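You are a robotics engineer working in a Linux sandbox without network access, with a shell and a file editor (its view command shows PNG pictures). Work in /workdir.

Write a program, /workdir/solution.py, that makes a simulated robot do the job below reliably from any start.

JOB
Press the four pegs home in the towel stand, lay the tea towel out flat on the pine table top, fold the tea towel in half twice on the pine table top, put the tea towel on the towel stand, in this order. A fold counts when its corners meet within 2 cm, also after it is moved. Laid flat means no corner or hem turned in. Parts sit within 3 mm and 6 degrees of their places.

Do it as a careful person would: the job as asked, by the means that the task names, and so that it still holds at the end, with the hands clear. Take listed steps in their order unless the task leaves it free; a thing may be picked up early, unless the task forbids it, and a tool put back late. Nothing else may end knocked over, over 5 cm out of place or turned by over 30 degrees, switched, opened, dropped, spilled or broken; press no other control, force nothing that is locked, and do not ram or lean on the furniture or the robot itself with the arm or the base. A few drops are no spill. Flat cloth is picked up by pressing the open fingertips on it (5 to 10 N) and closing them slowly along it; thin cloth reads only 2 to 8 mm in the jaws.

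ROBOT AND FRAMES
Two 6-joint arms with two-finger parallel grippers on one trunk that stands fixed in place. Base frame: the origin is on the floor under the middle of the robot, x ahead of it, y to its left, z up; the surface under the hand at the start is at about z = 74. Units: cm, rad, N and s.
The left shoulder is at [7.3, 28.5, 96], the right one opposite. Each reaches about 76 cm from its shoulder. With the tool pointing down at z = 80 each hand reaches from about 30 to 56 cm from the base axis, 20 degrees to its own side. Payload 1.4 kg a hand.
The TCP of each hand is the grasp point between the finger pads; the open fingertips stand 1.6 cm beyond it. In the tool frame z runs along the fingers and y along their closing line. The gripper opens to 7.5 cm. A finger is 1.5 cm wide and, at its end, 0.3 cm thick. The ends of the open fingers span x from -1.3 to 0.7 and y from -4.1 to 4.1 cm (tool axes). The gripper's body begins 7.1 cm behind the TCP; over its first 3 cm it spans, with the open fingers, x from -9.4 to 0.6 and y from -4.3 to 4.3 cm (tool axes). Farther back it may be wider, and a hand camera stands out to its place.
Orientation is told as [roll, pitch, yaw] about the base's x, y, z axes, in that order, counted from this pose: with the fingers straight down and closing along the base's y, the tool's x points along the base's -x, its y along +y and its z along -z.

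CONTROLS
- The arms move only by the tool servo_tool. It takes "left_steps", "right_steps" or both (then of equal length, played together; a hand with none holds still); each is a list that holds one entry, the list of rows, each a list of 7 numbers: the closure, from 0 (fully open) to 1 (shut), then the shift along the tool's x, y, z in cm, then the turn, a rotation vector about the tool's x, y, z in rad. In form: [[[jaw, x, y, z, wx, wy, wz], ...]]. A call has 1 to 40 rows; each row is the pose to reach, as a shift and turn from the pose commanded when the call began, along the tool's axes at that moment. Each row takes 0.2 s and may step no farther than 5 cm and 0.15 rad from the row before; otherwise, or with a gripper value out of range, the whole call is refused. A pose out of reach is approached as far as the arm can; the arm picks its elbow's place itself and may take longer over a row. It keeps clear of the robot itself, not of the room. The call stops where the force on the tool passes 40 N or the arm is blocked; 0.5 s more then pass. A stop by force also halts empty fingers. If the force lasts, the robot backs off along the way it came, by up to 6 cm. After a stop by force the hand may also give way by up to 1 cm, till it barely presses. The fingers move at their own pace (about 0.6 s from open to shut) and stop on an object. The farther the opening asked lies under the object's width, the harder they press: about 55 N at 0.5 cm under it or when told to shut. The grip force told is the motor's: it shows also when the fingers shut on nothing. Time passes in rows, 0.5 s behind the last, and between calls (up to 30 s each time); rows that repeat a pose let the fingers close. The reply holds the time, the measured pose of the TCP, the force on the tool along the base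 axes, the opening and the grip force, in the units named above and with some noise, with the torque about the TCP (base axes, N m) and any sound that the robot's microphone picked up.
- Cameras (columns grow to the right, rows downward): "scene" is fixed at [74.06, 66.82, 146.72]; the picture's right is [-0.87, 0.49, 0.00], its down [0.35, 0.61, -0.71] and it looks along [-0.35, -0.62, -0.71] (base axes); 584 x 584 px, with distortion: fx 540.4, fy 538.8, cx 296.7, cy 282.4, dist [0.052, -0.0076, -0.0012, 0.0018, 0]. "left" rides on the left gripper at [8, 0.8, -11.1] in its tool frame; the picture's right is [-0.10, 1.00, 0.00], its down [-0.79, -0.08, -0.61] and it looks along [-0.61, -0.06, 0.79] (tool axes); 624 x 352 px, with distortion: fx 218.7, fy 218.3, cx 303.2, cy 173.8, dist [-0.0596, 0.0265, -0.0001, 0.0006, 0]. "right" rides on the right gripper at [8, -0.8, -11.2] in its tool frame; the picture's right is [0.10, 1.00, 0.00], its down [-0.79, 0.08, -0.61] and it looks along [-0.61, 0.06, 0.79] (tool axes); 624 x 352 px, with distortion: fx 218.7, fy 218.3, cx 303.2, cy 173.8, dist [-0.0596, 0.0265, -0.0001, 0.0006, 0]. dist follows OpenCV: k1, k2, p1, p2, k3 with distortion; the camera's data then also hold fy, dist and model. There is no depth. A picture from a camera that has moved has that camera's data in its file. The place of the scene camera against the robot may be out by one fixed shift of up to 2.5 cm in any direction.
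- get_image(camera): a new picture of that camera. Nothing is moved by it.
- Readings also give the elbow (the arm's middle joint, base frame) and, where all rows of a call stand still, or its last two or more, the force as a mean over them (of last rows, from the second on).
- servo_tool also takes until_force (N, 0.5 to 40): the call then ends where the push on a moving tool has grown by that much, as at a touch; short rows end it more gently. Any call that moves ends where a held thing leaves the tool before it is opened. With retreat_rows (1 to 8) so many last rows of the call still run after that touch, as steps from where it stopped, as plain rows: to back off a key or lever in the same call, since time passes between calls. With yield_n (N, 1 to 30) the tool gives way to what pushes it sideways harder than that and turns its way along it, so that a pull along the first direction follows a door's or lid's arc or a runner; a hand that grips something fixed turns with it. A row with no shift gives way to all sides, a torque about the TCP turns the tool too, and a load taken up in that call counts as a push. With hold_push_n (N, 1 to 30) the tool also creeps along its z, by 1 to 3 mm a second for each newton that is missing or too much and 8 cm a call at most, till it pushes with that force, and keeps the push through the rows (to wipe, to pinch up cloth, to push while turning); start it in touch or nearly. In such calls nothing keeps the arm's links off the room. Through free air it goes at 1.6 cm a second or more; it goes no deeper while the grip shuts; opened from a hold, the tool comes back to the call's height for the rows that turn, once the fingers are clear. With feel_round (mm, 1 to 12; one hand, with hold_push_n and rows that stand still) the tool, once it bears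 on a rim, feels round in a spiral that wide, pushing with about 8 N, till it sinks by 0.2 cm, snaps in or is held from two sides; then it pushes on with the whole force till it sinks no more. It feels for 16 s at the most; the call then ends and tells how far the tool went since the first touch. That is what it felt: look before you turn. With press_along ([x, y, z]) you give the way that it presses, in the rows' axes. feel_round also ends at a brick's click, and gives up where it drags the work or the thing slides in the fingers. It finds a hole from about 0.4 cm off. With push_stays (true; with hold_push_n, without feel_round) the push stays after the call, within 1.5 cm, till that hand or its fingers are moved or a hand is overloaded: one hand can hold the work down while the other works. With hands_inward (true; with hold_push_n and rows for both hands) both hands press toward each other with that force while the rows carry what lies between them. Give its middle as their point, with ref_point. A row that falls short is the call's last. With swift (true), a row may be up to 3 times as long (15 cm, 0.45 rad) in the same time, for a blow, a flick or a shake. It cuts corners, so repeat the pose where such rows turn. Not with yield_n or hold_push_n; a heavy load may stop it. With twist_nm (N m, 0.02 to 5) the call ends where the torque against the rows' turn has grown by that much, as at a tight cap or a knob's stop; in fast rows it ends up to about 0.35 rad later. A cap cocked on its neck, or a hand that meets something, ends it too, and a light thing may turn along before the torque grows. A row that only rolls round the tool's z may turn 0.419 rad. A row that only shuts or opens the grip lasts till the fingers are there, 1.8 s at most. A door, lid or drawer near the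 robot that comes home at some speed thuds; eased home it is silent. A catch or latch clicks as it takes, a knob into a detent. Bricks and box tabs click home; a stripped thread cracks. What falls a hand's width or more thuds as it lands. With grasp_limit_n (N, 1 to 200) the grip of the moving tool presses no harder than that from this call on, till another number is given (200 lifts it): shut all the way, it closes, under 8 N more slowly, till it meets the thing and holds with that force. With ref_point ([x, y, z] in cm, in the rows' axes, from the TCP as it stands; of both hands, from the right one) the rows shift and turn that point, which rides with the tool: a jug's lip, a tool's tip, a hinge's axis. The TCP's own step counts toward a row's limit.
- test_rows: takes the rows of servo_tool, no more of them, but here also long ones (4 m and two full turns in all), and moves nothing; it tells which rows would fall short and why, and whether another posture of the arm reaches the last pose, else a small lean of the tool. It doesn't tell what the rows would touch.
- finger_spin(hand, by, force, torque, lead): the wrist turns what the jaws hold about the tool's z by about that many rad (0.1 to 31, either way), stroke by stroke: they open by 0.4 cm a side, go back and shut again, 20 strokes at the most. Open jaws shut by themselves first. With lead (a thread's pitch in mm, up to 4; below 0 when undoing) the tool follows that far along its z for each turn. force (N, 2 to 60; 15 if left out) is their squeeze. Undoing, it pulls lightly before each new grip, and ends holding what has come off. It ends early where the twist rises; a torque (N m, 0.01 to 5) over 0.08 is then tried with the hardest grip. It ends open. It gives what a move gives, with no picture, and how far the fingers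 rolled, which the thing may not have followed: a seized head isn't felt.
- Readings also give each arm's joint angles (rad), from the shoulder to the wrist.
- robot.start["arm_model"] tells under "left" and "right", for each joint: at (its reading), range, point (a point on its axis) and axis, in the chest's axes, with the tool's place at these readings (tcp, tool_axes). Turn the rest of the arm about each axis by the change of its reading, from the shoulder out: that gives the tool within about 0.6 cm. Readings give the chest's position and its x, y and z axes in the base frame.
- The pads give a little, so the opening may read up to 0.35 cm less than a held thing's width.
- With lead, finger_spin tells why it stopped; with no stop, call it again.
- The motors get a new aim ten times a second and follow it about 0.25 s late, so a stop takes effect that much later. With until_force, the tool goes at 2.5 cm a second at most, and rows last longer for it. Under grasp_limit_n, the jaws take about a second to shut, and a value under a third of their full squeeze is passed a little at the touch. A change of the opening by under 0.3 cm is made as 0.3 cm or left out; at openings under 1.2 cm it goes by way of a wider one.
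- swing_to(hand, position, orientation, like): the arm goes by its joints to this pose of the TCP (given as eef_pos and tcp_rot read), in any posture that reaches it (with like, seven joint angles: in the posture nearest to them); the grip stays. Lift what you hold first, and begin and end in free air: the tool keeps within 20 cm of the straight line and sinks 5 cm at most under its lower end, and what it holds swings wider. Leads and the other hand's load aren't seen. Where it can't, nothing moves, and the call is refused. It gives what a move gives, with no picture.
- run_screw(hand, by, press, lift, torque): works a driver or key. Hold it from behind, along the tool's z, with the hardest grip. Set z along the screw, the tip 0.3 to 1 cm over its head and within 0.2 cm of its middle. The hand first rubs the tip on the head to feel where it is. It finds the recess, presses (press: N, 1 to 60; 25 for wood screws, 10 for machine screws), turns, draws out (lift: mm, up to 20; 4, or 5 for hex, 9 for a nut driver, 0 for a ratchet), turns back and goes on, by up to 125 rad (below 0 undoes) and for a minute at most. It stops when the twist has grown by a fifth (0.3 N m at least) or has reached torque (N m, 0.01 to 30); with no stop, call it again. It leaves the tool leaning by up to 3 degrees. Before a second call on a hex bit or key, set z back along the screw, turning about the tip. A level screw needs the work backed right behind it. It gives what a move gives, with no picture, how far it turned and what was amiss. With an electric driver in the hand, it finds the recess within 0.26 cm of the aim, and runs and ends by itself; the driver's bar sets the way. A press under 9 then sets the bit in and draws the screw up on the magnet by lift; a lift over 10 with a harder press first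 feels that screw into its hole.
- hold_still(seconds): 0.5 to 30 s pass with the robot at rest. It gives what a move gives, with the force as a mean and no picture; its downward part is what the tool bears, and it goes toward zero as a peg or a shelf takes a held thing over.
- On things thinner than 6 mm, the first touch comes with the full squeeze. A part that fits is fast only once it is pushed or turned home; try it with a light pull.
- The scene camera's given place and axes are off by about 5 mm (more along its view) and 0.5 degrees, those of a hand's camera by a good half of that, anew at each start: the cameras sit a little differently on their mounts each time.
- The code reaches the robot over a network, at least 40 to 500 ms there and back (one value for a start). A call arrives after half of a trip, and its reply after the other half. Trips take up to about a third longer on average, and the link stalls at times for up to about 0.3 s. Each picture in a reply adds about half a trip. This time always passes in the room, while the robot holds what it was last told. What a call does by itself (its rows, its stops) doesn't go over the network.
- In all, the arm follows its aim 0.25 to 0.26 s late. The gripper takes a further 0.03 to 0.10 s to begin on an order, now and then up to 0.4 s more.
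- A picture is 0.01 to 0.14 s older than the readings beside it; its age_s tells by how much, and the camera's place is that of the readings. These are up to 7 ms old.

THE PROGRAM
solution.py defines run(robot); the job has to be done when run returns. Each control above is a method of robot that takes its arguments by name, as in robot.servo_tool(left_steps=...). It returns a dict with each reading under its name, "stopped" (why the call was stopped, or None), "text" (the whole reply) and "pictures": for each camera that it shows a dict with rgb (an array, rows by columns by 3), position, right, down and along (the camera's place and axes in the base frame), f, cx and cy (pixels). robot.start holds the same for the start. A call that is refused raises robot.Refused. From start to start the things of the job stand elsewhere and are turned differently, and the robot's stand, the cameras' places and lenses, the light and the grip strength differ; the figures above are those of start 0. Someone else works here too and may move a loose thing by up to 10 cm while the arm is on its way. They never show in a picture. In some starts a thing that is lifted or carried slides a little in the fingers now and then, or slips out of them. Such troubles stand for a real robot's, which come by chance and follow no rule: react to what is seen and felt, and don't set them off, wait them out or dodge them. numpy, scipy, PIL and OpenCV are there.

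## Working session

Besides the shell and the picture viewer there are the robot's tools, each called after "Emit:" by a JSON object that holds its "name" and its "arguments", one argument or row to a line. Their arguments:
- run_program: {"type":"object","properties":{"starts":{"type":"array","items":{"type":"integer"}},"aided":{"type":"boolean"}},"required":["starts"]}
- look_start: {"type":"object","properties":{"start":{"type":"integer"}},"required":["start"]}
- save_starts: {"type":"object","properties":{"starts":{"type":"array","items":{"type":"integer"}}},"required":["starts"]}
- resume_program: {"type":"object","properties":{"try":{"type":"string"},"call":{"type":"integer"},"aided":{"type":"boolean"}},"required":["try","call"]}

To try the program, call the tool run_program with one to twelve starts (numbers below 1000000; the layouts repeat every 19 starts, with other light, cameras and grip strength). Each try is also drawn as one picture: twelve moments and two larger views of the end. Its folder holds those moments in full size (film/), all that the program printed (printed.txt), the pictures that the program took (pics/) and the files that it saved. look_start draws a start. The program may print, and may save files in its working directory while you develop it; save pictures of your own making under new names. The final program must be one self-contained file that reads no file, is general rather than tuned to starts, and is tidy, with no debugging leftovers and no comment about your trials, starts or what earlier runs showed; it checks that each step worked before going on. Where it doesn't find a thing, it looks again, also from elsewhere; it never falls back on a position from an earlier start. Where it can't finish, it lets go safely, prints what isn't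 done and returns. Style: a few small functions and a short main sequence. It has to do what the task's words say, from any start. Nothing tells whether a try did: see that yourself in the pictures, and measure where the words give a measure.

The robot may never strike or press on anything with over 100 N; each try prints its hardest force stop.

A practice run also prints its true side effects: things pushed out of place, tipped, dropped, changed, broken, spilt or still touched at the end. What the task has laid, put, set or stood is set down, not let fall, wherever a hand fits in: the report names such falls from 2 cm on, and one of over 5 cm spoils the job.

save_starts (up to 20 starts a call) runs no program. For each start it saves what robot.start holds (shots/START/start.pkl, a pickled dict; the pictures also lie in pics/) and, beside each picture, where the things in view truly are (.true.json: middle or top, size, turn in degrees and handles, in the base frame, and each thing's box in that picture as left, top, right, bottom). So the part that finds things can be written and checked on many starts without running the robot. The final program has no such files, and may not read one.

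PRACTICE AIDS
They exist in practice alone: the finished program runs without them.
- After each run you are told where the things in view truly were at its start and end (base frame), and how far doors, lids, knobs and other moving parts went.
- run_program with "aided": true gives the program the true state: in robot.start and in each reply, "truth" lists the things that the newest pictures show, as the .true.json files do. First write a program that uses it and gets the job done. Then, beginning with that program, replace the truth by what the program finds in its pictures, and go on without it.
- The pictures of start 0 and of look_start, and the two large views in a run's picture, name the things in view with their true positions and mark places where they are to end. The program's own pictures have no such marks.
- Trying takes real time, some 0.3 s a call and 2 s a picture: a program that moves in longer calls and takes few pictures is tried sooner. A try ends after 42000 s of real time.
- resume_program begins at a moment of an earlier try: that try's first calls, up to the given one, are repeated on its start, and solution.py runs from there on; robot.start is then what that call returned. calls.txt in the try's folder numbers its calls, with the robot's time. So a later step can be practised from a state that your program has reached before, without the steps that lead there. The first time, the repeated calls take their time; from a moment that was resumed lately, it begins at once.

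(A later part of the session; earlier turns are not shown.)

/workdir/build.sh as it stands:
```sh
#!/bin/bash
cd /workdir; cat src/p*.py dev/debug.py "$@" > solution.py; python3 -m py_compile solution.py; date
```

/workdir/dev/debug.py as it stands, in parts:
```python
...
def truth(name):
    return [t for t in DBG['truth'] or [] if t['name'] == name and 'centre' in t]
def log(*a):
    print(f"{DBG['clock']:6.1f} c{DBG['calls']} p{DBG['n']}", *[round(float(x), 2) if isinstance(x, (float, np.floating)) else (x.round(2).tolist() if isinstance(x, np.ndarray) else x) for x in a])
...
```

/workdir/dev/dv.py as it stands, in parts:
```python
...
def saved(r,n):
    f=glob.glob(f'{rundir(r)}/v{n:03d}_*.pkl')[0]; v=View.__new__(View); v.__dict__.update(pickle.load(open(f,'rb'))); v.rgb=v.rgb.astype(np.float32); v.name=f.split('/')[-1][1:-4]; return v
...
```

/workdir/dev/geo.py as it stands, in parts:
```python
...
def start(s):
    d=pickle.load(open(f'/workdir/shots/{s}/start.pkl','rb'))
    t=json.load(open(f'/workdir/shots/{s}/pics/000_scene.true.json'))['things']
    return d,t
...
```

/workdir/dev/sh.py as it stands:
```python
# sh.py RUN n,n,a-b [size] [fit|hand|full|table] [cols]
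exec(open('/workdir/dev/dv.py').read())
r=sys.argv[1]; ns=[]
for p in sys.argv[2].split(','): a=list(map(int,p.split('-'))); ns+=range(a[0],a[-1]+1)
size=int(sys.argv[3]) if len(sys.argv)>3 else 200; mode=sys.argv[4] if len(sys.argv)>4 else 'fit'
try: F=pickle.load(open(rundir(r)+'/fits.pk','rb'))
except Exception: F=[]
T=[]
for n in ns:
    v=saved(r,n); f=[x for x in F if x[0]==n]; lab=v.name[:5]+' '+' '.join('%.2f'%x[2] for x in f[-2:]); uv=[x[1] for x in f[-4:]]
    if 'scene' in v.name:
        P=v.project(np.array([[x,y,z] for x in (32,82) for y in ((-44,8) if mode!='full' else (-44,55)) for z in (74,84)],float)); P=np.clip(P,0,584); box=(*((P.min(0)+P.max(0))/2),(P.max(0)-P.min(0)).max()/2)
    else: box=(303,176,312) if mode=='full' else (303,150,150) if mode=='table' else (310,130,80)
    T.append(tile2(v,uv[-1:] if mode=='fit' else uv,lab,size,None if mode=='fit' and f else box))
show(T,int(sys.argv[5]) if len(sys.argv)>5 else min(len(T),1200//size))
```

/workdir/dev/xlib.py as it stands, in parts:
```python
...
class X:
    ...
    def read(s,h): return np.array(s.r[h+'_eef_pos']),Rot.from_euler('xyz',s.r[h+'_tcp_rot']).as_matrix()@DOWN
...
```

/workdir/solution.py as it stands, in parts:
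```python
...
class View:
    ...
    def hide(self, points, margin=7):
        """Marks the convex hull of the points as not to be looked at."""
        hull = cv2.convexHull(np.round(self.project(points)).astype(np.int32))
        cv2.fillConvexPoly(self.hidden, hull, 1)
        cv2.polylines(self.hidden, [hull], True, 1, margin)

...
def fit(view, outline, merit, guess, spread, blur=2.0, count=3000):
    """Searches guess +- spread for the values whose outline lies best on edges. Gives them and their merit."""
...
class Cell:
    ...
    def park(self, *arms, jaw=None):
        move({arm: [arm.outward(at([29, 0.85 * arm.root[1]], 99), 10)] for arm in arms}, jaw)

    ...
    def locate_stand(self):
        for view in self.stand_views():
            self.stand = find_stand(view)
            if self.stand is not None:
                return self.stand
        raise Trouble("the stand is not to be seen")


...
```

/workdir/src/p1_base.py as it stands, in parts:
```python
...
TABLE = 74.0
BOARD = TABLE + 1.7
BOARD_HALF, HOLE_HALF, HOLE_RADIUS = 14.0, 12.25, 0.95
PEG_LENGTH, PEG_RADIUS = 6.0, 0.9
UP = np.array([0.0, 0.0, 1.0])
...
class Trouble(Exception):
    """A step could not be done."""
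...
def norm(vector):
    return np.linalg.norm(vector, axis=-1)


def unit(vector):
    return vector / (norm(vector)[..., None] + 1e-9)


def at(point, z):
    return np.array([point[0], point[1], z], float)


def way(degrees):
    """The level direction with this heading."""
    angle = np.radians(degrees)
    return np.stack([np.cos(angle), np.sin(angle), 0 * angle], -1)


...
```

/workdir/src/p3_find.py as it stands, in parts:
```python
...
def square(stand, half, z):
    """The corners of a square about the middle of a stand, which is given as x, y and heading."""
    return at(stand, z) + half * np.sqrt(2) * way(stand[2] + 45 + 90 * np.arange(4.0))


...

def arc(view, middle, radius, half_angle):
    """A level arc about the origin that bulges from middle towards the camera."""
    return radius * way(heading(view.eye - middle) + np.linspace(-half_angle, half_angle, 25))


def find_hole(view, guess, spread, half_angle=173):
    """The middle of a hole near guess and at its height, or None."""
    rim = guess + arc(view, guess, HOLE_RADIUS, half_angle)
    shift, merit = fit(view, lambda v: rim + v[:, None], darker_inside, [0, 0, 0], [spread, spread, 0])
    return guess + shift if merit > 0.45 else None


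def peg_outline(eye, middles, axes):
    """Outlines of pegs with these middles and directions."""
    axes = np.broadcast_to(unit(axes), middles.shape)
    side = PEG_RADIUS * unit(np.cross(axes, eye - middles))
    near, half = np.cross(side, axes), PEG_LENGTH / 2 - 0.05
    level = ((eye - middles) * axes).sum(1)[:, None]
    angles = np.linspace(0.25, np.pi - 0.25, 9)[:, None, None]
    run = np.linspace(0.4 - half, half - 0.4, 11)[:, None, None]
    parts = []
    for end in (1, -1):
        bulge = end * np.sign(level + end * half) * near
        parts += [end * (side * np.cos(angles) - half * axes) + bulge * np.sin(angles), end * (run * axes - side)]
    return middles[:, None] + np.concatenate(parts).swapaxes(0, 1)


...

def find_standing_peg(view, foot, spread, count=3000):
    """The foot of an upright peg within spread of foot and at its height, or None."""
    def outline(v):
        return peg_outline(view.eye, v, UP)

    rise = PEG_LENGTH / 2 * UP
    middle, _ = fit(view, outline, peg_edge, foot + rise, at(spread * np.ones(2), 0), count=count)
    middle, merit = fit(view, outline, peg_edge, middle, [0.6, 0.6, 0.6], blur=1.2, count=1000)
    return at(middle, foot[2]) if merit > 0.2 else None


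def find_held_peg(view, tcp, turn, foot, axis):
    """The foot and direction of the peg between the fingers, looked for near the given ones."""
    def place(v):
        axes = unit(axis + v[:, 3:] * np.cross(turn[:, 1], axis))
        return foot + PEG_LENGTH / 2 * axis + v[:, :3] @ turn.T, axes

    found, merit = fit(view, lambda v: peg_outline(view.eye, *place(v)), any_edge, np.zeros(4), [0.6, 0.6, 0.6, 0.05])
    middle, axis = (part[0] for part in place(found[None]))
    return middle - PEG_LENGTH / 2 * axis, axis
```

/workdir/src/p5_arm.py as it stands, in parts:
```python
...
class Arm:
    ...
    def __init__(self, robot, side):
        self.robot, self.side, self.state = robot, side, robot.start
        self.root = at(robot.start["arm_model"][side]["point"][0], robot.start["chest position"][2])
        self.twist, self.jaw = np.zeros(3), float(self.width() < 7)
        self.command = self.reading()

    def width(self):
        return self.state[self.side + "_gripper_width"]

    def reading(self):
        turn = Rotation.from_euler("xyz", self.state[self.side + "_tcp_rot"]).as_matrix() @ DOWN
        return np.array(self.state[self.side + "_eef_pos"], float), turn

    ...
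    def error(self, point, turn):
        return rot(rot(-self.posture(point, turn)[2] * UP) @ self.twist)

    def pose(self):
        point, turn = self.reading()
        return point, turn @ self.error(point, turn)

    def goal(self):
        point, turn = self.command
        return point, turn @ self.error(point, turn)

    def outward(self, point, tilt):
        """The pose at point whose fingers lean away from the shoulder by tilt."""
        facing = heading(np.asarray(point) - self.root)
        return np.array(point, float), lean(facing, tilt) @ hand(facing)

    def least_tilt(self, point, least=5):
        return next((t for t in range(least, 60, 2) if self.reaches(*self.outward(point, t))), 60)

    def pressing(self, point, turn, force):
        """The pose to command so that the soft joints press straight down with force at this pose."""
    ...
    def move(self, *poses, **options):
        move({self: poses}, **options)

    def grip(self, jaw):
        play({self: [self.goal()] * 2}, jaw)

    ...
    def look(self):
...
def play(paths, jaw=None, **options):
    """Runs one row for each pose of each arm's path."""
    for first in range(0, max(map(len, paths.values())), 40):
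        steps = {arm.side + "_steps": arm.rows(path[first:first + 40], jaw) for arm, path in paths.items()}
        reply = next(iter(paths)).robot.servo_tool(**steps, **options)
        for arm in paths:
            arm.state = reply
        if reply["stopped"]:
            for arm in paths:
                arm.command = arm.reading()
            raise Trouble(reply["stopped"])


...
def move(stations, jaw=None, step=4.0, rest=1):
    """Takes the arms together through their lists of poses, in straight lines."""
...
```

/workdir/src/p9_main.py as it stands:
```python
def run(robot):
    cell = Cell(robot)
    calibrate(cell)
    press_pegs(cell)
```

Emit:
{"name": "run_program", "arguments": {
  "starts": [4,13],
  "aided": true
}}

```text
start 4: the program ran to its end; ended at 131 s after 103 calls; force stops 0; side effects: ts peg3 is still touched; picture: runs/013_start4/film.png
truly, at the start (base frame, cm): towel stand middle [52.1, 24.2, 74.8], turned -116.0 degrees; pine peg middle [36.4, -20.9, 77.4], turned -86.0 degrees; pine peg middle [36.8, -26.1, 77.4], turned -86.0 degrees; pine peg middle [37.2, -31.3, 77.4], turned -86.0 degrees; pine peg middle [37.5, -36.5, 77.4], turned -86.0 degrees; tea towel middle [58.4, -30.1, 75.2], its own corners [[44.1, -16.2, 74.1], [46.0, -40.5, 74.1], [71.2, -42.8, 74.1], [70.9, -19.5, 74.1]], 48% lying open; pine table top top [69.5, 40.0, 74.0], turned -90.0 degrees; towel stand top [52.1, 24.2, 75.7], turned -116.0 degrees; peg tray middle [37.0, -28.7, 74.6], turned -86.0 degrees
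truly, at the end (base frame, cm): towel stand middle [52.1, 24.2, 74.8], turned -116.0 degrees; pine peg middle [36.4, -20.9, 77.4], turned -86.0 degrees; pine peg middle [36.8, -26.1, 77.4], turned -86.0 degrees; pine peg middle [68.4, 29.8, 77.5], turned 7.0 degrees; pine peg middle [57.2, 8.1, 78.7], turned -15.0 degrees; tea towel middle [58.4, -30.1, 75.2], its own corners [[44.1, -16.2, 74.1], [46.0, -40.5, 74.1], [71.2, -42.8, 74.1], [70.9, -19.5, 74.1]], 48% lying open; pine table top top [69.5, 40.0, 74.0], turned -90.0 degrees; towel stand top [52.1, 24.2, 75.7], turned -116.0 degrees; peg tray middle [37.0, -28.7, 74.6], turned -86.0 degrees
  15.8 c11 p5 calibration [52.56, 24.1, -25.91] [[0.05, -0.19, -0.2], [1.49, -1.21, -2.95], [-0.62, -1.13, -2.16]] [1.17, 0.84, -0.13] 3.8 [4, 3, 3, 3]
  28.6 c21 p8 carried 1.66
  45.8 c35 p12 held [3.25, -0.14, 3.5] [2.96, -0.33, 4.19] 40
  53.3 c40 p14 touch [67.44, 27.74, 80.27] level 75.16 bias [0.12, 0.18, 0.0] hole [69.64, 29.22, 75.16]
  57.6 c43 p14 peck [0.21, -0.03, -0.09]
  60.9 c46 p15 peck [-0.05, 0.03, -0.04]
  62.5 c48 p16 press 5 [1.63, 1.91, -0.19] [0.05, -0.11, 0.19] [-6.24, 0.33, 5.64] None
  64.0 c49 p16 press 10 [1.95, 1.79, -0.44] [0.01, -0.68, -0.04] [1.36, 0.31, 8.88] None
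  65.4 c50 p16   !! servo_tool snap None
  65.4 c50 p16 press 16 [1.69, 1.77, -1.71] [-0.04, -0.16, 0.06] [-3.62, 0.69, 12.35] snap
  67.0 c51 p16 press 24 [1.4, 1.74, -2.14] [-0.12, 0.65, 0.07] [-5.13, -0.23, 21.88] None
  68.7 c52 p16 press 32 [1.09, 1.65, -3.7] [-0.23, 1.52, -0.24] [0.1, 0.09, 27.46] None
  71.3 c54 p17 eased [1.99, 1.72, -1.99]
  74.4 c57 p18 [([36.4, -20.9, 77.4], 0), ([36.8, -26.1, 77.4], 0), ([68.4, 29.8, 77.5], 1), ([37.5, -36.5, 77.4], 0)]
  89.5 c68 p21 carried 1.64
 106.9 c82 p25 held [2.28, -0.25, 3.99] [2.2, -0.27, 4.01] 26
 113.2 c87 p27 touch [59.66, 9.91, 80.1] level 75.53 bias [0.16, 0.23, 0.0] hole [58.1, 7.11, 75.53]
 117.6 c90 p27 peck [0.31, -0.31, -0.1]
 120.9 c93 p28 peck [-0.16, 0.08, -0.03]
 124.1 c96 p29 peck [-0.16, 0.04, -0.05]
 127.4 c99 p30 peck [0.27, -0.01, -0.14]
 130.7 c102 p31 peck [-0.11, 0.09, -0.13]
Traceback (most recent call last):
  File "solution.py", line 599, in run
    (experiment if 'experiment' in globals() else _run)(Spy(robot))
    ~~~~~~~~~~~~~~~~~~~~~~~~~~~~~~~~~~~~~~~~~~~~~~~~~~~^^^^^^^^^^^^
  File "solution.py", line 564, in run
    press_pegs(cell)
    ~~~~~~~~~~^^^^^^
  File "solution.py", line 558, in press_pegs
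    insert_peg(cell, foot, square(cell.stand, HOLE_HALF, BOARD)[k])
    ~~~~~~~~~~^^^^^^^^^^^^^^^^^^^^^^^^^^^^^^^^^^^^^^^^^^^^^^^^^^^^^
  File "solution.py", line 542, in insert_peg
    raise Trouble("no entry")
<run_path>.Trouble: no entry

real s 131

start 13: the program ran to its end; ended at 150 s after 124 calls; force stops 0; side effects: none; picture: runs/013_start13/film.png
truly, at the start (base frame, cm): towel stand middle [51.1, 26.8, 74.8], turned -111.0 degrees; pine peg middle [37.1, -19.8, 77.4], turned -92.0 degrees; pine peg middle [36.9, -25.0, 77.4], turned -92.0 degrees; pine peg middle [36.7, -30.2, 77.4], turned -92.0 degrees; pine peg middle [36.5, -35.4, 77.4], turned -92.0 degrees; tea towel middle [58.4, -30.1, 75.2], its own corners [[44.1, -16.2, 74.1], [46.0, -40.5, 74.1], [71.2, -42.8, 74.1], [70.9, -19.5, 74.1]], 48% lying open; pine table top top [69.5, 40.0, 74.0], turned -90.0 degrees; towel stand top [51.1, 26.8, 75.7], turned -111.0 degrees; peg tray middle [36.8, -27.6, 74.6], turned -92.0 degrees
truly, at the end (base frame, cm): towel stand middle [51.1, 26.8, 74.8], turned -111.0 degrees; pine peg middle [36.1, -3.6, 74.9], turned -93.0 degrees; pine peg middle [66.9, 33.8, 77.5], turned -14.0 degrees; pine peg middle [42.2, -5.0, 74.9], turned -114.0 degrees; pine peg middle [36.5, -35.4, 77.4], turned -92.0 degrees; tea towel middle [58.4, -30.1, 75.2], its own corners [[44.1, -16.2, 74.1], [46.0, -40.5, 74.1], [71.2, -42.8, 74.1], [70.9, -19.5, 74.1]], 48% lying open; pine table top top [69.5, 40.0, 74.0], turned -90.0 degrees; towel stand top [51.1, 26.8, 75.7], turned -111.0 degrees; peg tray middle [36.8, -27.6, 74.6], turned -92.0 degrees
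 3, 4, 3]
  27.0 c21 p8 carried 1.64
  43.0 c35 p12 held [2.83, -0.14, 3.86] [3.31, -0.12, 3.8] 36
  50.4 c40 p14 touch [67.21, 32.4, 80.42] level 75.39 bias [0.22, 0.19, 0.0] hole [68.0, 34.11, 75.39]
  54.5 c43 p14 peck [0.09, 0.01, -0.11]
  56.0 c45 p15 press 5 [1.27, 1.91, -0.5] [-0.01, -0.29, 0.12] [0.68, 0.08, 3.97] None
  57.4 c46 p15 press 10 [1.21, 1.97, -0.93] [0.07, -0.16, 0.07] [0.55, -0.19, 8.51] None
  58.8 c47 p15 press 16 [1.09, 1.93, -1.28] [0.13, 0.02, 0.09] [-4.19, -0.65, 14.43] None
  60.4 c48 p15   !! servo_tool snap None
  60.4 c48 p15 press 24 [0.82, 1.95, -2.3] [-0.02, 1.11, -0.03] [-1.52, -0.07, 21.15] snap
  61.9 c49 p15 press 32 [0.5, 2.0, -3.2] [0.08, 2.05, 0.02] [-2.48, -0.35, 28.35] None
  64.2 c51 p16 eased [1.23, 1.9, -1.23]
  67.0 c54 p17 [([37.1, -19.8, 77.4], 0), ([66.9, 33.8, 77.5], 1), ([36.7, -30.2, 77.4], 0), ([36.5, -35.4, 77.4], 0)]
  80.9 c65 p20 carried 1.68
  96.7 c79 p24 held [2.0, -0.19, 4.11] [2.31, -0.16, 4.77] 24
 103.1 c84 p26 touch [59.57, 13.37, 80.31] level 75.01 bias [0.14, 0.18, 0.0] hole [58.83, 10.22, 75.01]
 107.2 c87 p26 peck [0.12, -0.29, -0.2]
 110.3 c90 p27 peck [-0.05, -0.02, -0.19]
 111.6 c92 p28 press 5 [-0.63, -2.99, -0.28] [0.14, -0.21, -0.15] [-2.67, 1.11, 4.7] None
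 113.0 c93 p28 press 10 [-0.63, -2.9, -0.41] [0.36, -0.04, -0.02] [0.65, -0.15, 9.92] None
 114.4 c94 p28 press 16 [-0.74, -2.96, -0.59] [0.36, -0.04, -0.02] [-2.13, 0.37, 15.27] None
 115.7 c95 p28 press 24 [-0.91, -2.9, -0.92] [0.67, 0.28, 0.02] [-1.67, 0.76, 23.54] None
 117.1 c96 p28 press 32 [-1.23, -2.68, -1.83] [0.99, 1.33, 0.01] [0.79, -0.55, 30.04] None
 119.2 c98 p29 eased [-0.67, -2.94, -0.22]
 122.1 c101 p30 [([37.1, -19.8, 77.4], 0), ([66.9, 33.8, 77.5], 1), ([43.1, -3.0, 74.9], 90), ([36.5, -35.4, 77.4], 0)]
 135.1 c112 p33 carried 1.64
Traceback (most recent call last):
  File "solution.py", line 599, in run
    (experiment if 'experiment' in globals() else _run)(Spy(robot))
    ~~~~~~~~~~~~~~~~~~~~~~~~~~~~~~~~~~~~~~~~~~~~~~~~~~~^^^^^^^^^^^^
  File "solution.py", line 564, in run
    press_pegs(cell)
    ~~~~~~~~~~^^^^^^
  File "solution.py", line 558, in press_pegs
    insert_peg(cell, foot, square(cell.stand, HOLE_HALF, BOARD)[k])
    ~~~~~~~~~~^^^^^^^^^^^^^^^^^^^^^^^^^^^^^^^^^^^^^^^^^^^^^^^^^^^^^
  File "solution.py", line 509, in insert_peg
    drop, axis = turn.T @ (foot - tcp), turn.T @ UP
                           ~~~~~^~~~~
TypeError: unsupported operand type(s) for -: 'NoneType' and 'float'

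real s 146
```

```bash
cd /workdir/dev; cat > stack.py <<'E'
import cv2,numpy as np,sys,subprocess,shlex
ims=[]
for a in sys.argv[1:]:
    subprocess.run(['python3','/workdir/dev/sh.py']+shlex.split(a)); ims.append(cv2.imread('/workdir/view/a.png'))
W=max(i.shape[1] for i in ims); cv2.imwrite('/workdir/view/a.png',np.vstack([np.pad(i,((0,0),(0,W-i.shape[1]),(0,0))) for i in ims]))
E
python3 stack.py "013_start4 12,24-28 200 hand" "013_start13 12,23-27 200 hand"; python3 - <<'E'
exec(open('/workdir/dev/dv.py').read())
for r,ns in (('013_start4',range(23,32)),('013_start13',range(22,31))):
  for n in ns:
    v=saved(r,n); P=[t for t in v.truth if t['name']=='pine peg' and t['centre'][1]>-12 and t['centre'][0]<63]
    print(r,n,v.pose[0],[(t['centre'],t['tilt'],(v.pose[1].T@(np.array(t['centre'])-v.pose[0])).round(2).tolist()) for t in P])
E
```

```text
013_start4 23 [40.32 -3.8  85.63] [([40.1, -4.2, 77.0], 0, [3.65, -0.45, 7.82])]
013_start4 24 [40.78 -5.08 81.57] [([40.1, -4.2, 77.0], 0, [2.97, 0.13, 3.64])]
013_start4 25 [40.44 -4.78 81.93] [([39.6, -3.9, 80.3], 2, [1.8, 0.02, 0.94])]
013_start4 26 [56.72  8.78 86.42] [([55.8, 9.2, 85.0], 2, [1.55, 0.03, 0.79])]
013_start4 27 [59.66  9.91 80.1 ] [([58.9, 10.6, 78.7], 1, [1.5, 0.32, 0.81])]
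013_start4 28 [58.62  6.99 80.  ] [([57.8, 7.7, 78.6], 1, [1.56, 0.32, 0.77])]
013_start4 29 [58.16  7.37 80.07] [([57.3, 8.0, 78.7], 2, [1.55, 0.23, 0.75])]
013_start4 30 [58.16  7.33 80.05] [([57.3, 8.0, 78.7], 4, [1.56, 0.27, 0.72])]
013_start4 31 [58.56  7.29 79.96] [([57.5, 7.9, 78.6], 8, [1.71, 0.13, 0.65])]
013_start13 22 [40.4  -3.76 85.83] [([39.6, -3.9, 77.0], 0, [4.05, -0.67, 7.86])]
013_start13 23 [39.84 -4.92 82.  ] [([39.6, -3.9, 77.0], 0, [2.87, 0.54, 4.19])]
013_start13 24 [39.66 -5.06 81.88] [([39.2, -3.7, 80.3], 1, [1.83, 0.61, 0.92])]
013_start13 25 [56.61 11.6  87.44] [([55.5, 12.1, 85.8], 2, [1.8, 0.09, 0.96])]
013_start13 26 [59.57 13.37 80.31] [([58.4, 13.9, 78.8], 1, [1.79, 0.09, 0.84])]
013_start13 27 [59.1  10.05 80.11] [([58.0, 10.7, 78.7], 1, [1.73, 0.23, 0.76])]
013_start13 28 [58.93 10.32 80.12] [([57.8, 11.0, 78.7], 1, [1.77, 0.24, 0.75])]
013_start13 29 [58.34 10.69 78.48] [([57.8, 10.9, 78.7], 0, [0.45, 0.01, -0.42])]
013_start13 30 [56.53 11.73 86.48] [([43.1, -3.0, 74.9], 90, [11.76, -18.41, 7.35])]
```

View /workdir/view/a.png

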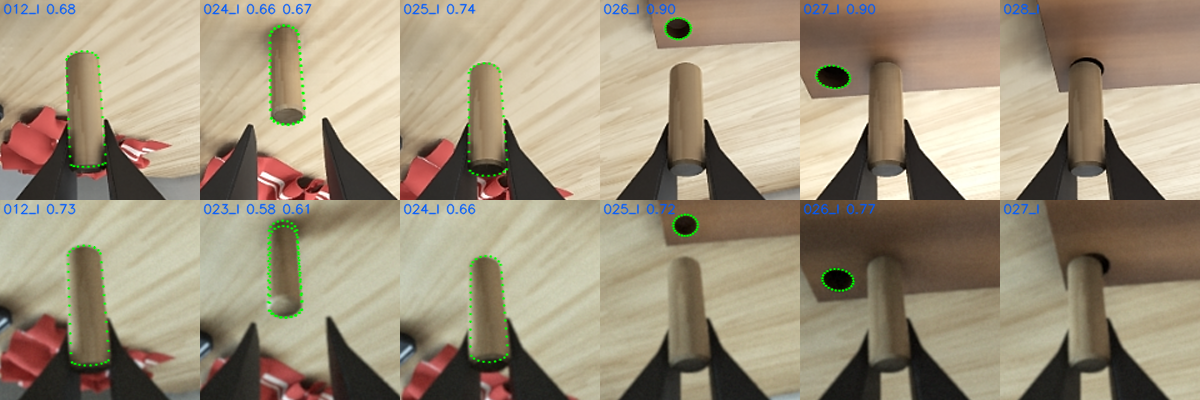

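```bash
cd /workdir
python3 - <<'E'
s=open('src/p3_find.py').read()
a=s.index('def arc('); b=s.index('def peg_outline')
s=s[:a]+'''def find_hole(view, guess, spread, least=0.45):
    """The middle of a hole near guess and at its height, or None."""
    rim = guess + HOLE_RADIUS * way(np.arange(0, 360, 10.0))
    shift, merit = fit(view, lambda v: rim + v[:, None], darker_inside, [0, 0, 0], [spread, spread, 0], blur=1.5)
    return guess + shift if merit > least else None


'''+s[b:]
a=s.index('def find_held_peg')
s=s[:a]+'''def find_foot(view, foot, merit, spread, least):
    """Where the foot of the upright peg in the fingers shows, near the given place; that place if it doesn't."""
    rim = np.roll(peg_outline(view.eye, (foot + PEG_LENGTH / 2 * UP)[None], UP)[0], 2, axis=0)[:13]
    shift, found = fit(view, lambda v: rim + v[:, None], merit, [0, 0, 0], [spread, spread, 0], blur=1.5, count=1000)
    return foot + shift if found > least else foot
'''
open('src/p3_find.py','w').write(s)
s=open('src/p1_base.py').read()
s=s.replace("12.25, 0.95","12.25, 0.92")
open('src/p1_base.py','w').write(s)
s=open('src/p5_arm.py').read()
s=s.replace("""            arm.state = reply
""","""            arm.state = reply
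            arm.sounds += reply.get("heard") or ""
""").replace("self.command = self.reading()\n\n    def width","self.command, self.sounds = self.reading(), \"\"\n\n    def width")
open('src/p5_arm.py','w').write(s)
E
cat > src/p7_pegs.py <<'E'


# ---------------------------------------------------------------- the pegs

GRIP_HEIGHT = 3.7
TRAY_FLOOR = TABLE + 0.4


def holds_peg(arm):
    return 1.4 < arm.width() < 2.1


def over_peg(arm, foot, height, tilt):
    """The pose that puts the middle of the pads on the upright through foot, so high above it."""
    point, turn = arm.outward(foot + height * UP, tilt)
    return point + 0.6 * turn[:, 0], turn


def take_standing_peg(arm, foot, tilt):
    """Grips an upright peg. Gives where its foot is in the tool's axes, or None."""
    for height, spread in ((11.5, 2.2), (8.0, 1.0)):
        arm.move(over_peg(arm, foot, height, tilt), jaw=0.5)
        foot = find_standing_peg(arm.look(), foot, spread)
        if foot is None:
            return None
    arm.move(over_peg(arm, foot, GRIP_HEIGHT - 0.3, tilt), step=2)
    arm.grip(1.0)
    point, turn = arm.pose()
    return (turn.T @ (foot - point)) * [1, 0, 1] if holds_peg(arm) else None


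def carrying(arm, drop, foot, tilt):
    """The pose that brings the held peg's foot, at drop in the tool's axes, to this place."""
    turn = arm.outward(foot, tilt)[1]
    return foot - turn @ drop, turn


def fetch_peg(cell, spot):
    """The right hand brings a peg from the tray to spot. Gives its foot."""
    right = cell.right
    right.move(right.outward([37, -29, 93], 0), jaw=0.5)
    view, feet = right.look(), []
    for _ in range(4):
        foot = find_standing_peg(view, at([38, -28], TRAY_FLOOR), np.array([8, 15]), count=9000, least=0.55)
        if foot is None:
            break
        feet.append(foot)
        view.hide(peg_outline(view.eye, (foot + PEG_LENGTH / 2 * UP)[None], UP)[0])
    foot = max(feet, key=lambda foot: foot[1])
    drop = take_standing_peg(right, foot, 5)
    right.shift(3 * UP, step=2)
    right.move(carrying(right, drop, spot + 3 * UP, 5))
    right.look(); log("carried", len(feet), right.width(), pegs_near(right))
    right.move(carrying(right, drop, spot - 0.7 * UP, 5), step=1)
    right.grip(0.5)
    right.shift(8 * UP, step=2)
    foot = find_standing_peg(right.look(), spot, 2.0)
    cell.park(right)
    return foot


def held_foot(arm, drop):
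    point, turn = arm.pose()
    return point + turn @ drop


def touch_down(arm, point, turn):
    """Comes down on point always by the same way, so that friction and play in the joints leave the same error."""
    out, aside = unit(at(point - arm.root, 0)), turn[:, 1]
    arm.move((arm.goal()[0] * [1, 1, 0] + (point[2] + 2.4) * UP, turn), (point + 2.6 * UP - 1.5 * out + 1.3 * aside, turn),
             (point + 1.3 * UP, turn), (point + 0.6 * UP, turn), (point - 0.1 * UP, turn),
             arm.pressing(point - 0.3 * UP, turn, 3.0), step=1.6)


def see_miss(arm, drop, hole):
    """With the peg's foot on the board: where the foot is in the tool's axes, and the way from it to the hole."""
    view = arm.look()
    foot = find_foot(view, held_foot(arm, drop), darker_outside, 0.4, 0.35)
    view.hide(peg_outline(view.eye, (foot + PEG_LENGTH / 2 * UP)[None], UP)[0], 1)
    hole = find_hole(view, at(hole, foot[2]), 1.1, least=0.1)
    point, turn = arm.pose()
    return turn.T @ (foot - point), None if hole is None else hole - foot


def press_home(arm, turn):
    """Presses the peg that stands on the hole. Gives how far it sank."""
    start, arm.sounds = arm.pose()[0], ""
    for force in (14, 23, 32):
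        arm.move(arm.pressing(start - 0.5 * UP, turn, force), step=2.5, rest=2)
        log("press", force, arm.pose()[0] - start)
        if "snap" in arm.sounds:
            break
    arm.move(arm.pressing(start - 1.2 * UP * ("snap" in arm.sounds), turn, 1.0), step=3)
    return 1.2 if "snap" in arm.sounds else start[2] - arm.pose()[0][2]


def insert_peg(cell, foot, hole):
    arm = cell.left
    tilt = arm.least_tilt(hole + (GRIP_HEIGHT + 2.5) * UP, 10)
    drop = take_standing_peg(arm, foot, tilt)
    arm.shift(4 * UP, step=2)
    view = arm.look()
    point, turn = arm.pose()
    drop = turn.T @ (find_foot(view, held_foot(arm, drop), any_edge, 0.7, 0.2) - point)
    log("held", drop, tilt, pegs_near(arm))
    out = unit(at(hole - arm.root, 0))
    above = carrying(arm, drop, hole + 5.5 * UP - 2.5 * out, tilt)
    arm.move((at(point, above[0][2]), turn), above)
    hole = find_hole(arm.look(), hole, 2.5)
    arm.move(carrying(arm, drop, hole + 2.5 * UP, tilt))
    hole = find_hole(arm.look(), hole, 1.2)
    point, turn = carrying(arm, drop, hole + 0.5 * out, tilt)
    for attempt in range(7):
        touch_down(arm, point, turn)
        drop, miss = see_miss(arm, drop, hole)
        log("peck", miss, 'read', held_foot(arm, drop) - hole, drop, pegs_near(arm))
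        point = at(point, arm.pose()[0][2])
        if miss is not None and norm(miss) > 0.25:
            point, hole = point + miss, held_foot(arm, drop) + miss
        elif attempt and press_home(arm, turn) > 0.9:
            break
        else:
            point = point + 0.35 * out
    else:
        raise Trouble("no entry")
    arm.grip(0.5)
    arm.move((arm.goal()[0] + 3 * UP - out, turn), above, step=2)
    arm.look(); log('DONE', pegs_near(arm))
    cell.park(arm)


def press_pegs(cell):
    for k in np.argsort(-norm(square(cell.stand, HOLE_HALF, BOARD) - cell.left.root)):
        foot = fetch_peg(cell, at([40, -4], TABLE))
        cell.locate_stand(); log('stand', cell.stand)
        insert_peg(cell, foot, square(cell.stand, HOLE_HALF, BOARD)[k])
E
sed -i 's/def find_standing_peg(view, foot, spread, count=3000):/def find_standing_peg(view, foot, spread, count=3000, least=0.2):/; s/if merit > 0.2 else None/if merit > least else None/' src/p3_find.py
cat >> dev/debug.py <<'E'
def pegs_near(arm):
    P = truth('pine peg')
    if not P: return ''
    p, R = arm.pose(); t = min(P, key=lambda t: norm(t['centre'] - p)); c = np.array(t['centre']); S = truth('towel stand'); d = ''
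    if S:
        H = square([*S[0]['centre'][:2], S[0]['yaw']], HOLE_HALF, BOARD); d = H[norm(H - c).argmin()] - c; d = d[:2].round(2).tolist() if norm(d[:2]) < 3 else ''
    return f"[true {t['centre']} tilt {t['tilt']} inhand {(R.T @ (c - p)).round(1).tolist()} tohole {d}]"
E
./build.sh
```

```text
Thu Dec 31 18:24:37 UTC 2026
```

Emit:
{"name": "run_program", "arguments": {
  "starts": [4,13,15,6],
  "aided": true
}}

```text
start 4: the program ran to its end; ended at 120 s after 93 calls; force stops 0; side effects: ts peg1 is still touched; picture: runs/014_start4/film.png
truly, at the start (base frame, cm): towel stand middle [52.1, 24.2, 74.8], turned -116.0 degrees; pine peg middle [36.4, -20.9, 77.4], turned -86.0 degrees; pine peg middle [36.8, -26.1, 77.4], turned -86.0 degrees; pine peg middle [37.2, -31.3, 77.4], turned -86.0 degrees; pine peg middle [37.5, -36.5, 77.4], turned -86.0 degrees; tea towel middle [58.4, -30.1, 75.2], its own corners [[44.1, -16.2, 74.1], [46.0, -40.5, 74.1], [71.2, -42.8, 74.1], [70.9, -19.5, 74.1]], 48% lying open; pine table top top [69.5, 40.0, 74.0], turned -90.0 degrees; towel stand top [52.1, 24.2, 75.7], turned -116.0 degrees; peg tray middle [37.0, -28.7, 74.6], turned -86.0 degrees
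truly, at the end (base frame, cm): towel stand middle [52.1, 24.2, 74.8], turned -116.0 degrees; pine peg middle [68.4, 29.8, 77.5], turned -19.0 degrees; pine peg middle [56.4, 7.1, 78.7], turned -36.0 degrees; pine peg middle [37.2, -31.3, 77.4], turned -86.0 degrees; pine peg middle [37.5, -36.5, 77.4], turned -86.0 degrees; tea towel middle [58.4, -30.1, 75.2], its own corners [[44.1, -16.2, 74.1], [46.0, -40.5, 74.1], [71.2, -42.8, 74.1], [70.9, -19.5, 74.1]], 48% lying open; pine table top top [69.5, 40.0, 74.0], turned -90.0 degrees; towel stand top [52.1, 24.2, 75.7], turned -116.0 degrees; peg tray middle [37.0, -28.7, 74.6], turned -86.0 degrees
, 80.2] tilt 1 inhand [0.5, -0.1, 0.0] tohole ]
  52.6 c42 p17 peck [-0.23, -0.28, 0.0] read [0.3, 0.22, -0.29] [1.65, -0.31, 2.9] [true [68.6, 30.1, 78.7] tilt 1 inhand [-0.0, 0.4, 0.0] tohole [-0.12, -0.26]]
  55.8 c44 p18 peck None read [0.14, -0.03, -0.37] [1.65, -0.31, 2.9] [true [68.5, 29.8, 78.3] tilt 0 inhand [-0.0, 0.4, 0.0] tohole [-0.02, 0.04]]
  58.0 c45 p18   !! servo_tool snap None
  58.0 c45 p18 press 14 [-0.18, 0.18, -1.12]
  62.5 c49 p19 DONE [true [68.4, 29.8, 77.5] tilt 0 inhand [2.3, -0.3, 6.7] tohole [0.08, 0.04]]
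  77.2 c61 p23 carried 3 1.68 [true [40.0, -3.9, 79.9] tilt 1 inhand [-0.5, -0.1, 0.6] tohole ]
  85.0 c67 p25 stand [52.54, 24.13, -25.81]
  94.0 c75 p28 held [1.19, -0.35, 3.15] 26 [true [39.6, -3.8, 80.3] tilt 0 inhand [0.7, 0.0, 0.1] tohole ]
 100.6 c81 p31 peck [-0.4, -0.12, 0.0] read [0.32, 0.02, -0.14] [1.22, -0.38, 3.13] [true [58.0, 8.1, 78.7] tilt 0 inhand [0.5, 0.3, -0.0] tohole [-0.26, -0.28]]
 103.8 c83 p32 peck [-0.54, -0.83, 0.0] read [0.15, -0.03, -0.38] [1.22, -0.38, 3.13] [true [57.7, 7.8, 78.3] tilt 0 inhand [0.5, 0.1, 0.0] tohole [0.04, 0.02]]
 107.0 c85 p33 peck [0.29, 0.9, 0.0] read [0.11, 0.04, 0.34] [1.14, -0.21, 3.17] [true [57.2, 7.0, 78.7] tilt 0 inhand [0.4, 0.3, -0.0] tohole [0.54, 0.82]]
 110.4 c87 p34 peck [-1.07, -0.68, 0.0] read [-0.02, 0.1, -0.02] [1.14, -0.21, 3.17] [true [57.4, 8.0, 78.7] tilt 0 inhand [0.5, 0.2, -0.1] tohole [0.34, -0.18]]
 113.6 c89 p35 peck [1.2, 0.77, 0.0] read [-0.1, -0.07, 0.02] [1.14, -0.21, 3.17] [true [56.2, 7.2, 78.7] tilt 1 inhand [0.5, 0.2, -0.1] tohole [1.54, 0.62]]
 117.0 c91 p36 peck [-1.04, -0.78, 0.0] read [0.07, 0.01, -0.04] [1.14, -0.21, 3.17] [true [57.5, 8.0, 78.7] tilt 1 inhand [0.5, 0.2, -0.1] tohole [0.24, -0.18]]
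 120.2 c93 p37 peck [1.08, 0.81, 0.0] read [-0.07, -0.13, 0.03] [1.14, -0.21, 3.17] [true [56.4, 7.1, 78.7] tilt 1 inhand [0.5, 0.2, -0.1] tohole [1.34, 0.72]]
Traceback (most recent call last):
  File "solution.py", line 616, in run
    (experiment if 'experiment' in globals() else _run)(Spy(robot))
    ~~~~~~~~~~~~~~~~~~~~~~~~~~~~~~~~~~~~~~~~~~~~~~~~~~~^^^^^^^^^^^^
  File "solution.py", line 581, in run
    press_pegs(cell)
    ~~~~~~~~~~^^^^^^
  File "solution.py", line 575, in press_pegs
    insert_peg(cell, foot, square(cell.stand, HOLE_HALF, BOARD)[k])
    ~~~~~~~~~~^^^^^^^^^^^^^^^^^^^^^^^^^^^^^^^^^^^^^^^^^^^^^^^^^^^^^
  File "solution.py", line 564, in insert_peg
    raise Trouble("no entry")
<run_path>.Trouble: no entry

real s 131

start 13: the program ran to its end; ended at 71 s after 54 calls; force stops 0; side effects: ts peg0 is still touched; picture: runs/014_start13/film.png
truly, at the start (base frame, cm): towel stand middle [51.1, 26.8, 74.8], turned -111.0 degrees; pine peg middle [37.1, -19.8, 77.4], turned -92.0 degrees; pine peg middle [36.9, -25.0, 77.4], turned -92.0 degrees; pine peg middle [36.7, -30.2, 77.4], turned -92.0 degrees; pine peg middle [36.5, -35.4, 77.4], turned -92.0 degrees; tea towel middle [58.4, -30.1, 75.2], its own corners [[44.1, -16.2, 74.1], [46.0, -40.5, 74.1], [71.2, -42.8, 74.1], [70.9, -19.5, 74.1]], 48% lying open; pine table top top [69.5, 40.0, 74.0], turned -90.0 degrees; towel stand top [51.1, 26.8, 75.7], turned -111.0 degrees; peg tray middle [36.8, -27.6, 74.6], turned -92.0 degrees
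truly, at the end (base frame, cm): towel stand middle [50.9, 26.8, 74.8], turned -111.0 degrees; pine peg middle [66.4, 34.0, 78.7], turned -20.0 degrees; pine peg middle [36.9, -25.0, 77.4], turned -92.0 degrees; pine peg middle [36.7, -30.2, 77.4], turned -92.0 degrees; pine peg middle [36.5, -35.4, 77.4], turned -92.0 degrees; tea towel middle [58.4, -30.1, 75.2], its own corners [[44.1, -16.2, 74.1], [46.0, -40.5, 74.1], [71.2, -42.8, 74.1], [70.9, -19.5, 74.1]], 48% lying open; pine table top top [69.5, 40.0, 74.0], turned -90.0 degrees; towel stand top [50.9, 26.8, 75.7], turned -111.0 degrees; peg tray middle [36.8, -27.6, 74.6], turned -92.0 degrees
  15.0 c11 p5 calibration [51.33, 26.89, -20.85] [[-0.08, 0.17, 0.89], [-1.96, 1.19, 3.24], [0.44, -1.07, -1.47]] [0.38, 0.08, 0.09] 5.77 [4, 3, 4, 3]
  26.9 c22 p9 carried 4 1.64 [true [39.7, -4.4, 79.9] tilt 1 inhand [-0.1, 0.0, 0.7] tohole ]
  34.6 c28 p11 stand [51.35, 26.93, -20.92]
  43.2 c36 p14 held [2.12, 0.01, 2.7] 36 [true [39.5, -4.2, 80.2] tilt 1 inhand [1.1, 0.7, -0.3] tohole ]
  50.9 c42 p17 peck [-0.06, -0.47, 0.0] read [0.29, 0.13, -0.2] [2.15, -0.14, 2.67] [true [66.8, 34.3, 78.7] tilt 1 inhand [1.1, -0.1, -0.5] tohole [0.13, -0.45]]
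  54.0 c44 p18 peck [0.94, 1.14, 0.0] read [0.16, -0.04, -0.29] [2.15, -0.14, 2.67] [true [66.9, 33.8, 78.4] tilt 1 inhand [1.1, -0.1, -0.5] tohole [0.03, 0.05]]
  57.2 c46 p19 peck [-1.1, -1.27, 0.0] read [0.0, 0.21, 0.27] [2.15, -0.14, 2.67] [true [67.9, 34.9, 78.7] tilt 0 inhand [1.0, -0.4, -0.5] tohole [-1.17, -1.05]]
  60.5 c48 p20 peck [-0.17, 0.35, 0.0] read [-0.14, -0.11, -0.05] [2.22, -0.12, 2.62] [true [66.7, 33.6, 78.7] tilt 1 inhand [1.0, -0.3, -0.6] tohole [0.03, 0.25]]
  63.8 c50 p21 peck [0.56, 0.91, 0.0] read [-0.0, -0.11, 0.05] [2.18, -0.08, 2.65] [true [66.4, 34.0, 78.7] tilt 1 inhand [1.1, -0.1, -0.6] tohole [0.33, -0.15]]
  67.2 c52 p22 peck [-0.47, -0.96, 0.0] read [-0.0, -0.11, 0.06] [2.15, -0.22, 2.67] [true [67.0, 34.9, 78.7] tilt 1 inhand [1.1, -0.1, -0.5] tohole [-0.27, -1.05]]
  70.4 c54 p23 peck [0.91, -1.29, 0.0] read [-0.14, 0.19, -0.11] [2.17, -0.07, 2.65] [true [66.4, 34.0, 78.7] tilt 2 inhand [1.1, -0.1, -0.6] tohole [0.33, -0.15]]
Traceback (most recent call last):
  File "solution.py", line 616, in run
    (experiment if 'experiment' in globals() else _run)(Spy(robot))
    ~~~~~~~~~~~~~~~~~~~~~~~~~~~~~~~~~~~~~~~~~~~~~~~~~~~^^^^^^^^^^^^
  File "solution.py", line 581, in run
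    press_pegs(cell)
    ~~~~~~~~~~^^^^^^
  File "solution.py", line 575, in press_pegs
    insert_peg(cell, foot, square(cell.stand, HOLE_HALF, BOARD)[k])
    ~~~~~~~~~~^^^^^^^^^^^^^^^^^^^^^^^^^^^^^^^^^^^^^^^^^^^^^^^^^^^^^
  File "solution.py", line 564, in insert_peg
    raise Trouble("no entry")
<run_path>.Trouble: no entry

real s 80

start 15: the program ran to its end; ended at 53 s after 33 calls; force stops 0; side effects: none; picture: runs/014_start15/film.png
truly, at the start (base frame, cm): towel stand middle [51.7, 41.1, 74.8], turned -104.0 degrees; pine peg middle [36.8, -19.1, 77.4], turned -89.0 degrees; pine peg middle [36.9, -24.3, 77.4], turned -89.0 degrees; pine peg middle [36.9, -29.5, 77.4], turned -89.0 degrees; pine peg middle [37.0, -34.7, 77.4], turned -89.0 degrees; tea towel middle [58.4, -30.1, 75.2], its own corners [[44.1, -16.2, 74.1], [46.0, -40.5, 74.1], [71.2, -42.8, 74.1], [70.9, -19.5, 74.1]], 48% lying open; pine table top top [69.5, 40.0, 74.0], turned -90.0 degrees; towel stand top [51.7, 41.1, 75.7], turned -104.0 degrees; peg tray middle [36.9, -26.9, 74.6], turned -89.0 degrees
truly, at the end (base frame, cm): towel stand middle [51.7, 41.1, 74.8], turned -104.0 degrees; pine peg middle [36.8, -19.1, 77.4], turned -89.0 degrees; pine peg middle [36.9, -24.3, 77.4], turned -89.0 degrees; pine peg middle [36.9, -29.5, 77.4], turned -89.0 degrees; pine peg middle [37.0, -34.7, 77.4], turned -89.0 degrees; tea towel middle [58.4, -30.1, 75.2], its own corners [[44.1, -16.2, 74.1], [46.0, -40.5, 74.1], [71.2, -42.8, 74.1], [70.9, -19.5, 74.1]], 48% lying open; pine table top top [69.5, 40.0, 74.0], turned -90.0 degrees; towel stand top [51.7, 41.1, 75.7], turned -104.0 degrees; peg tray middle [36.9, -26.9, 74.6], turned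 -89.0 degrees
  16.6 c11 p5 calibration [52.11, 40.89, -14.04] [[-0.01, -0.02, 0.03], [-0.12, -4.84, -0.02], [0.0, 0.0, 0.0]] [0.43, -0.07, -0.64] 1.53 [4, 0, 3, 0]
  34.2 c22 p10 calibration [52.27, 41.38, -13.85] [[0.03, -0.01, 0.2], [-0.62, -5.1, -0.59], [-2.7, -5.16, 4.06]] [0.53, 0.35, -0.61] 4.35 [4, 2, 3, 0]
  52.5 c33 p15 calibration [52.56, 40.86, -13.81] [[-0.02, -0.03, 0.24], [-0.42, -4.51, 0.35], [-1.64, -4.56, 3.91]] [0.78, -0.12, -0.67] 19.02 [4, 2, 3, 4]
Traceback (most recent call last):
  File "solution.py", line 616, in run
    (experiment if 'experiment' in globals() else _run)(Spy(robot))
    ~~~~~~~~~~~~~~~~~~~~~~~~~~~~~~~~~~~~~~~~~~~~~~~~~~~^^^^^^^^^^^^
  File "solution.py", line 580, in run
    calibrate(cell)
    ~~~~~~~~~^^^^^^
  File "solution.py", line 435, in calibrate
    raise Trouble("the cameras could not be matched to the stand")
<run_path>.Trouble: the cameras could not be matched to the stand

real s 49

start 6: the program ran to its end; ended at 88 s after 54 calls; force stops 0; side effects: ts peg1 is still touched; picture: runs/014_start6/film.png
truly, at the start (base frame, cm): towel stand middle [50.0, 33.9, 74.8], turned -97.0 degrees; pine peg middle [35.8, -19.5, 77.4], turned -89.0 degrees; pine peg middle [35.9, -24.7, 77.4], turned -89.0 degrees; pine peg middle [36.0, -29.9, 77.4], turned -89.0 degrees; pine peg middle [36.0, -35.1, 77.4], turned -89.0 degrees; tea towel middle [58.4, -30.1, 75.2], its own corners [[44.1, -16.2, 74.1], [46.0, -40.5, 74.1], [71.2, -42.8, 74.1], [70.9, -19.5, 74.1]], 48% lying open; pine table top top [69.5, 40.0, 74.0], turned -90.0 degrees; towel stand top [50.0, 33.9, 75.7], turned -97.0 degrees; peg tray middle [35.9, -27.3, 74.6], turned -89.0 degrees
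truly, at the end (base frame, cm): towel stand middle [49.7, 33.8, 74.8], turned -96.0 degrees; pine peg middle [34.6, -15.7, 75.9], turned 162.0 degrees; pine peg middle [58.2, 43.2, 78.7], turned -2.0 degrees; pine peg middle [36.0, -29.9, 77.4], turned -89.0 degrees; pine peg middle [36.0, -35.1, 77.4], turned -89.0 degrees; tea towel middle [58.4, -30.1, 75.2], its own corners [[44.1, -16.2, 74.1], [46.0, -40.5, 74.1], [71.2, -42.8, 74.1], [70.9, -19.5, 74.1]], 48% lying open; pine table top top [69.5, 40.0, 74.0], turned -90.0 degrees; towel stand top [49.7, 33.8, 75.7], turned -96.0 degrees; peg tray middle [35.9, -27.3, 74.6], turned -89.0 degrees
  18.6 c11 p5 calibration [49.66, 34.46, -6.65] [[0.15, 0.14, 0.5], [-0.21, 2.88, 0.13], [1.18, 2.67, 0.51]] [0.48, 1.27, 0.23] 7.43 [4, 3, 4, 2]
  34.1 c22 p9 carried 3 1.65 [true [40.4, -4.5, 80.2] tilt 1 inhand [-0.2, -0.7, 0.6] tohole ]
  42.9 c28 p11 stand [49.63, 34.52, -6.2]
  54.2 c36 p14 held [0.48, -0.1, 3.59] 30 [true [39.9, -4.5, 80.2] tilt 1 inhand [0.2, 1.1, 0.3] tohole ]
  64.0 c42 p17 peck [-1.22, -0.33, 0.0] read [0.21, 0.25, -0.55] [0.48, -0.1, 3.59] [true [63.6, 44.6, 78.3] tilt 0 inhand [-0.3, -0.3, 0.4] tohole [0.05, -0.03]]
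  67.9 c44 p18 peck [-0.85, -0.21, 0.0] read [0.18, 0.08, 0.35] [0.48, -0.1, 3.59] [true [62.4, 44.5, 78.7] tilt 0 inhand [-0.2, -0.1, 0.3] tohole [0.76, 0.2]]
  71.7 c46 p19 peck [-0.87, -0.23, 0.0] read [-0.13, -0.08, -0.03] [0.48, -0.1, 3.59] [true [61.5, 44.2, 78.7] tilt 1 inhand [-0.3, -0.2, 0.3] tohole [1.66, 0.5]]
  75.6 c48 p20 peck [-0.78, -0.26, 0.0] read [0.01, -0.01, -0.02] [0.48, -0.1, 3.59] [true [60.7, 43.9, 78.7] tilt 0 inhand [-0.4, -0.2, 0.3] tohole [2.46, 0.8]]
  79.4 c50 p21 peck [-0.85, -0.25, 0.0] read [0.16, -0.03, 0.01] [0.48, -0.1, 3.59] [true [60.0, 43.6, 78.7] tilt 0 inhand [-0.3, -0.2, 0.3] tohole ]
  83.3 c52 p22 peck [-0.82, -0.17, 0.0] read [-0.07, 0.09, 0.08] [0.48, -0.1, 3.59] [true [59.1, 43.4, 78.7] tilt 0 inhand [-0.3, -0.3, 0.4] tohole ]
  87.2 c54 p23 peck [-0.8, -0.21, 0.0] read [-0.07, -0.12, -0.06] [0.48, -0.1, 3.59] [true [58.2, 43.2, 78.7] tilt 0 inhand [-0.3, -0.2, 0.3] tohole ]
Traceback (most recent call last):
  File "solution.py", line 616, in run
    (experiment if 'experiment' in globals() else _run)(Spy(robot))
    ~~~~~~~~~~~~~~~~~~~~~~~~~~~~~~~~~~~~~~~~~~~~~~~~~~~^^^^^^^^^^^^
  File "solution.py", line 581, in run
    press_pegs(cell)
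    ~~~~~~~~~~^^^^^^
  File "solution.py", line 575, in press_pegs
    insert_peg(cell, foot, square(cell.stand, HOLE_HALF, BOARD)[k])
    ~~~~~~~~~~^^^^^^^^^^^^^^^^^^^^^^^^^^^^^^^^^^^^^^^^^^^^^^^^^^^^^
  File "solution.py", line 564, in insert_peg
    raise Trouble("no entry")
<run_path>.Trouble: no entry

real s 95
```

```bash
cd /workdir/dev; python3 stack.py "014_start15 2-4,7 300 full" "014_start6 6-9 300 table" "014_start6 17-19 150 hand" ; cp ../view/a.png ../view/c.png;  python3 stack.py "014_start4 31-34 150 hand" "014_start13 17-23 150 hand"; python3 -c "
import cv2,numpy as np
a=cv2.imread('../view/c.png');b=cv2.imread('../view/a.png'); a[600:750,450:1050]=b[:150,:600]; a=np.vstack([a,np.pad(b[150:],((0,0),(0,150),(0,0)))]); cv2.imwrite('../view/a.png',a)"
```

```text
(no output)
```

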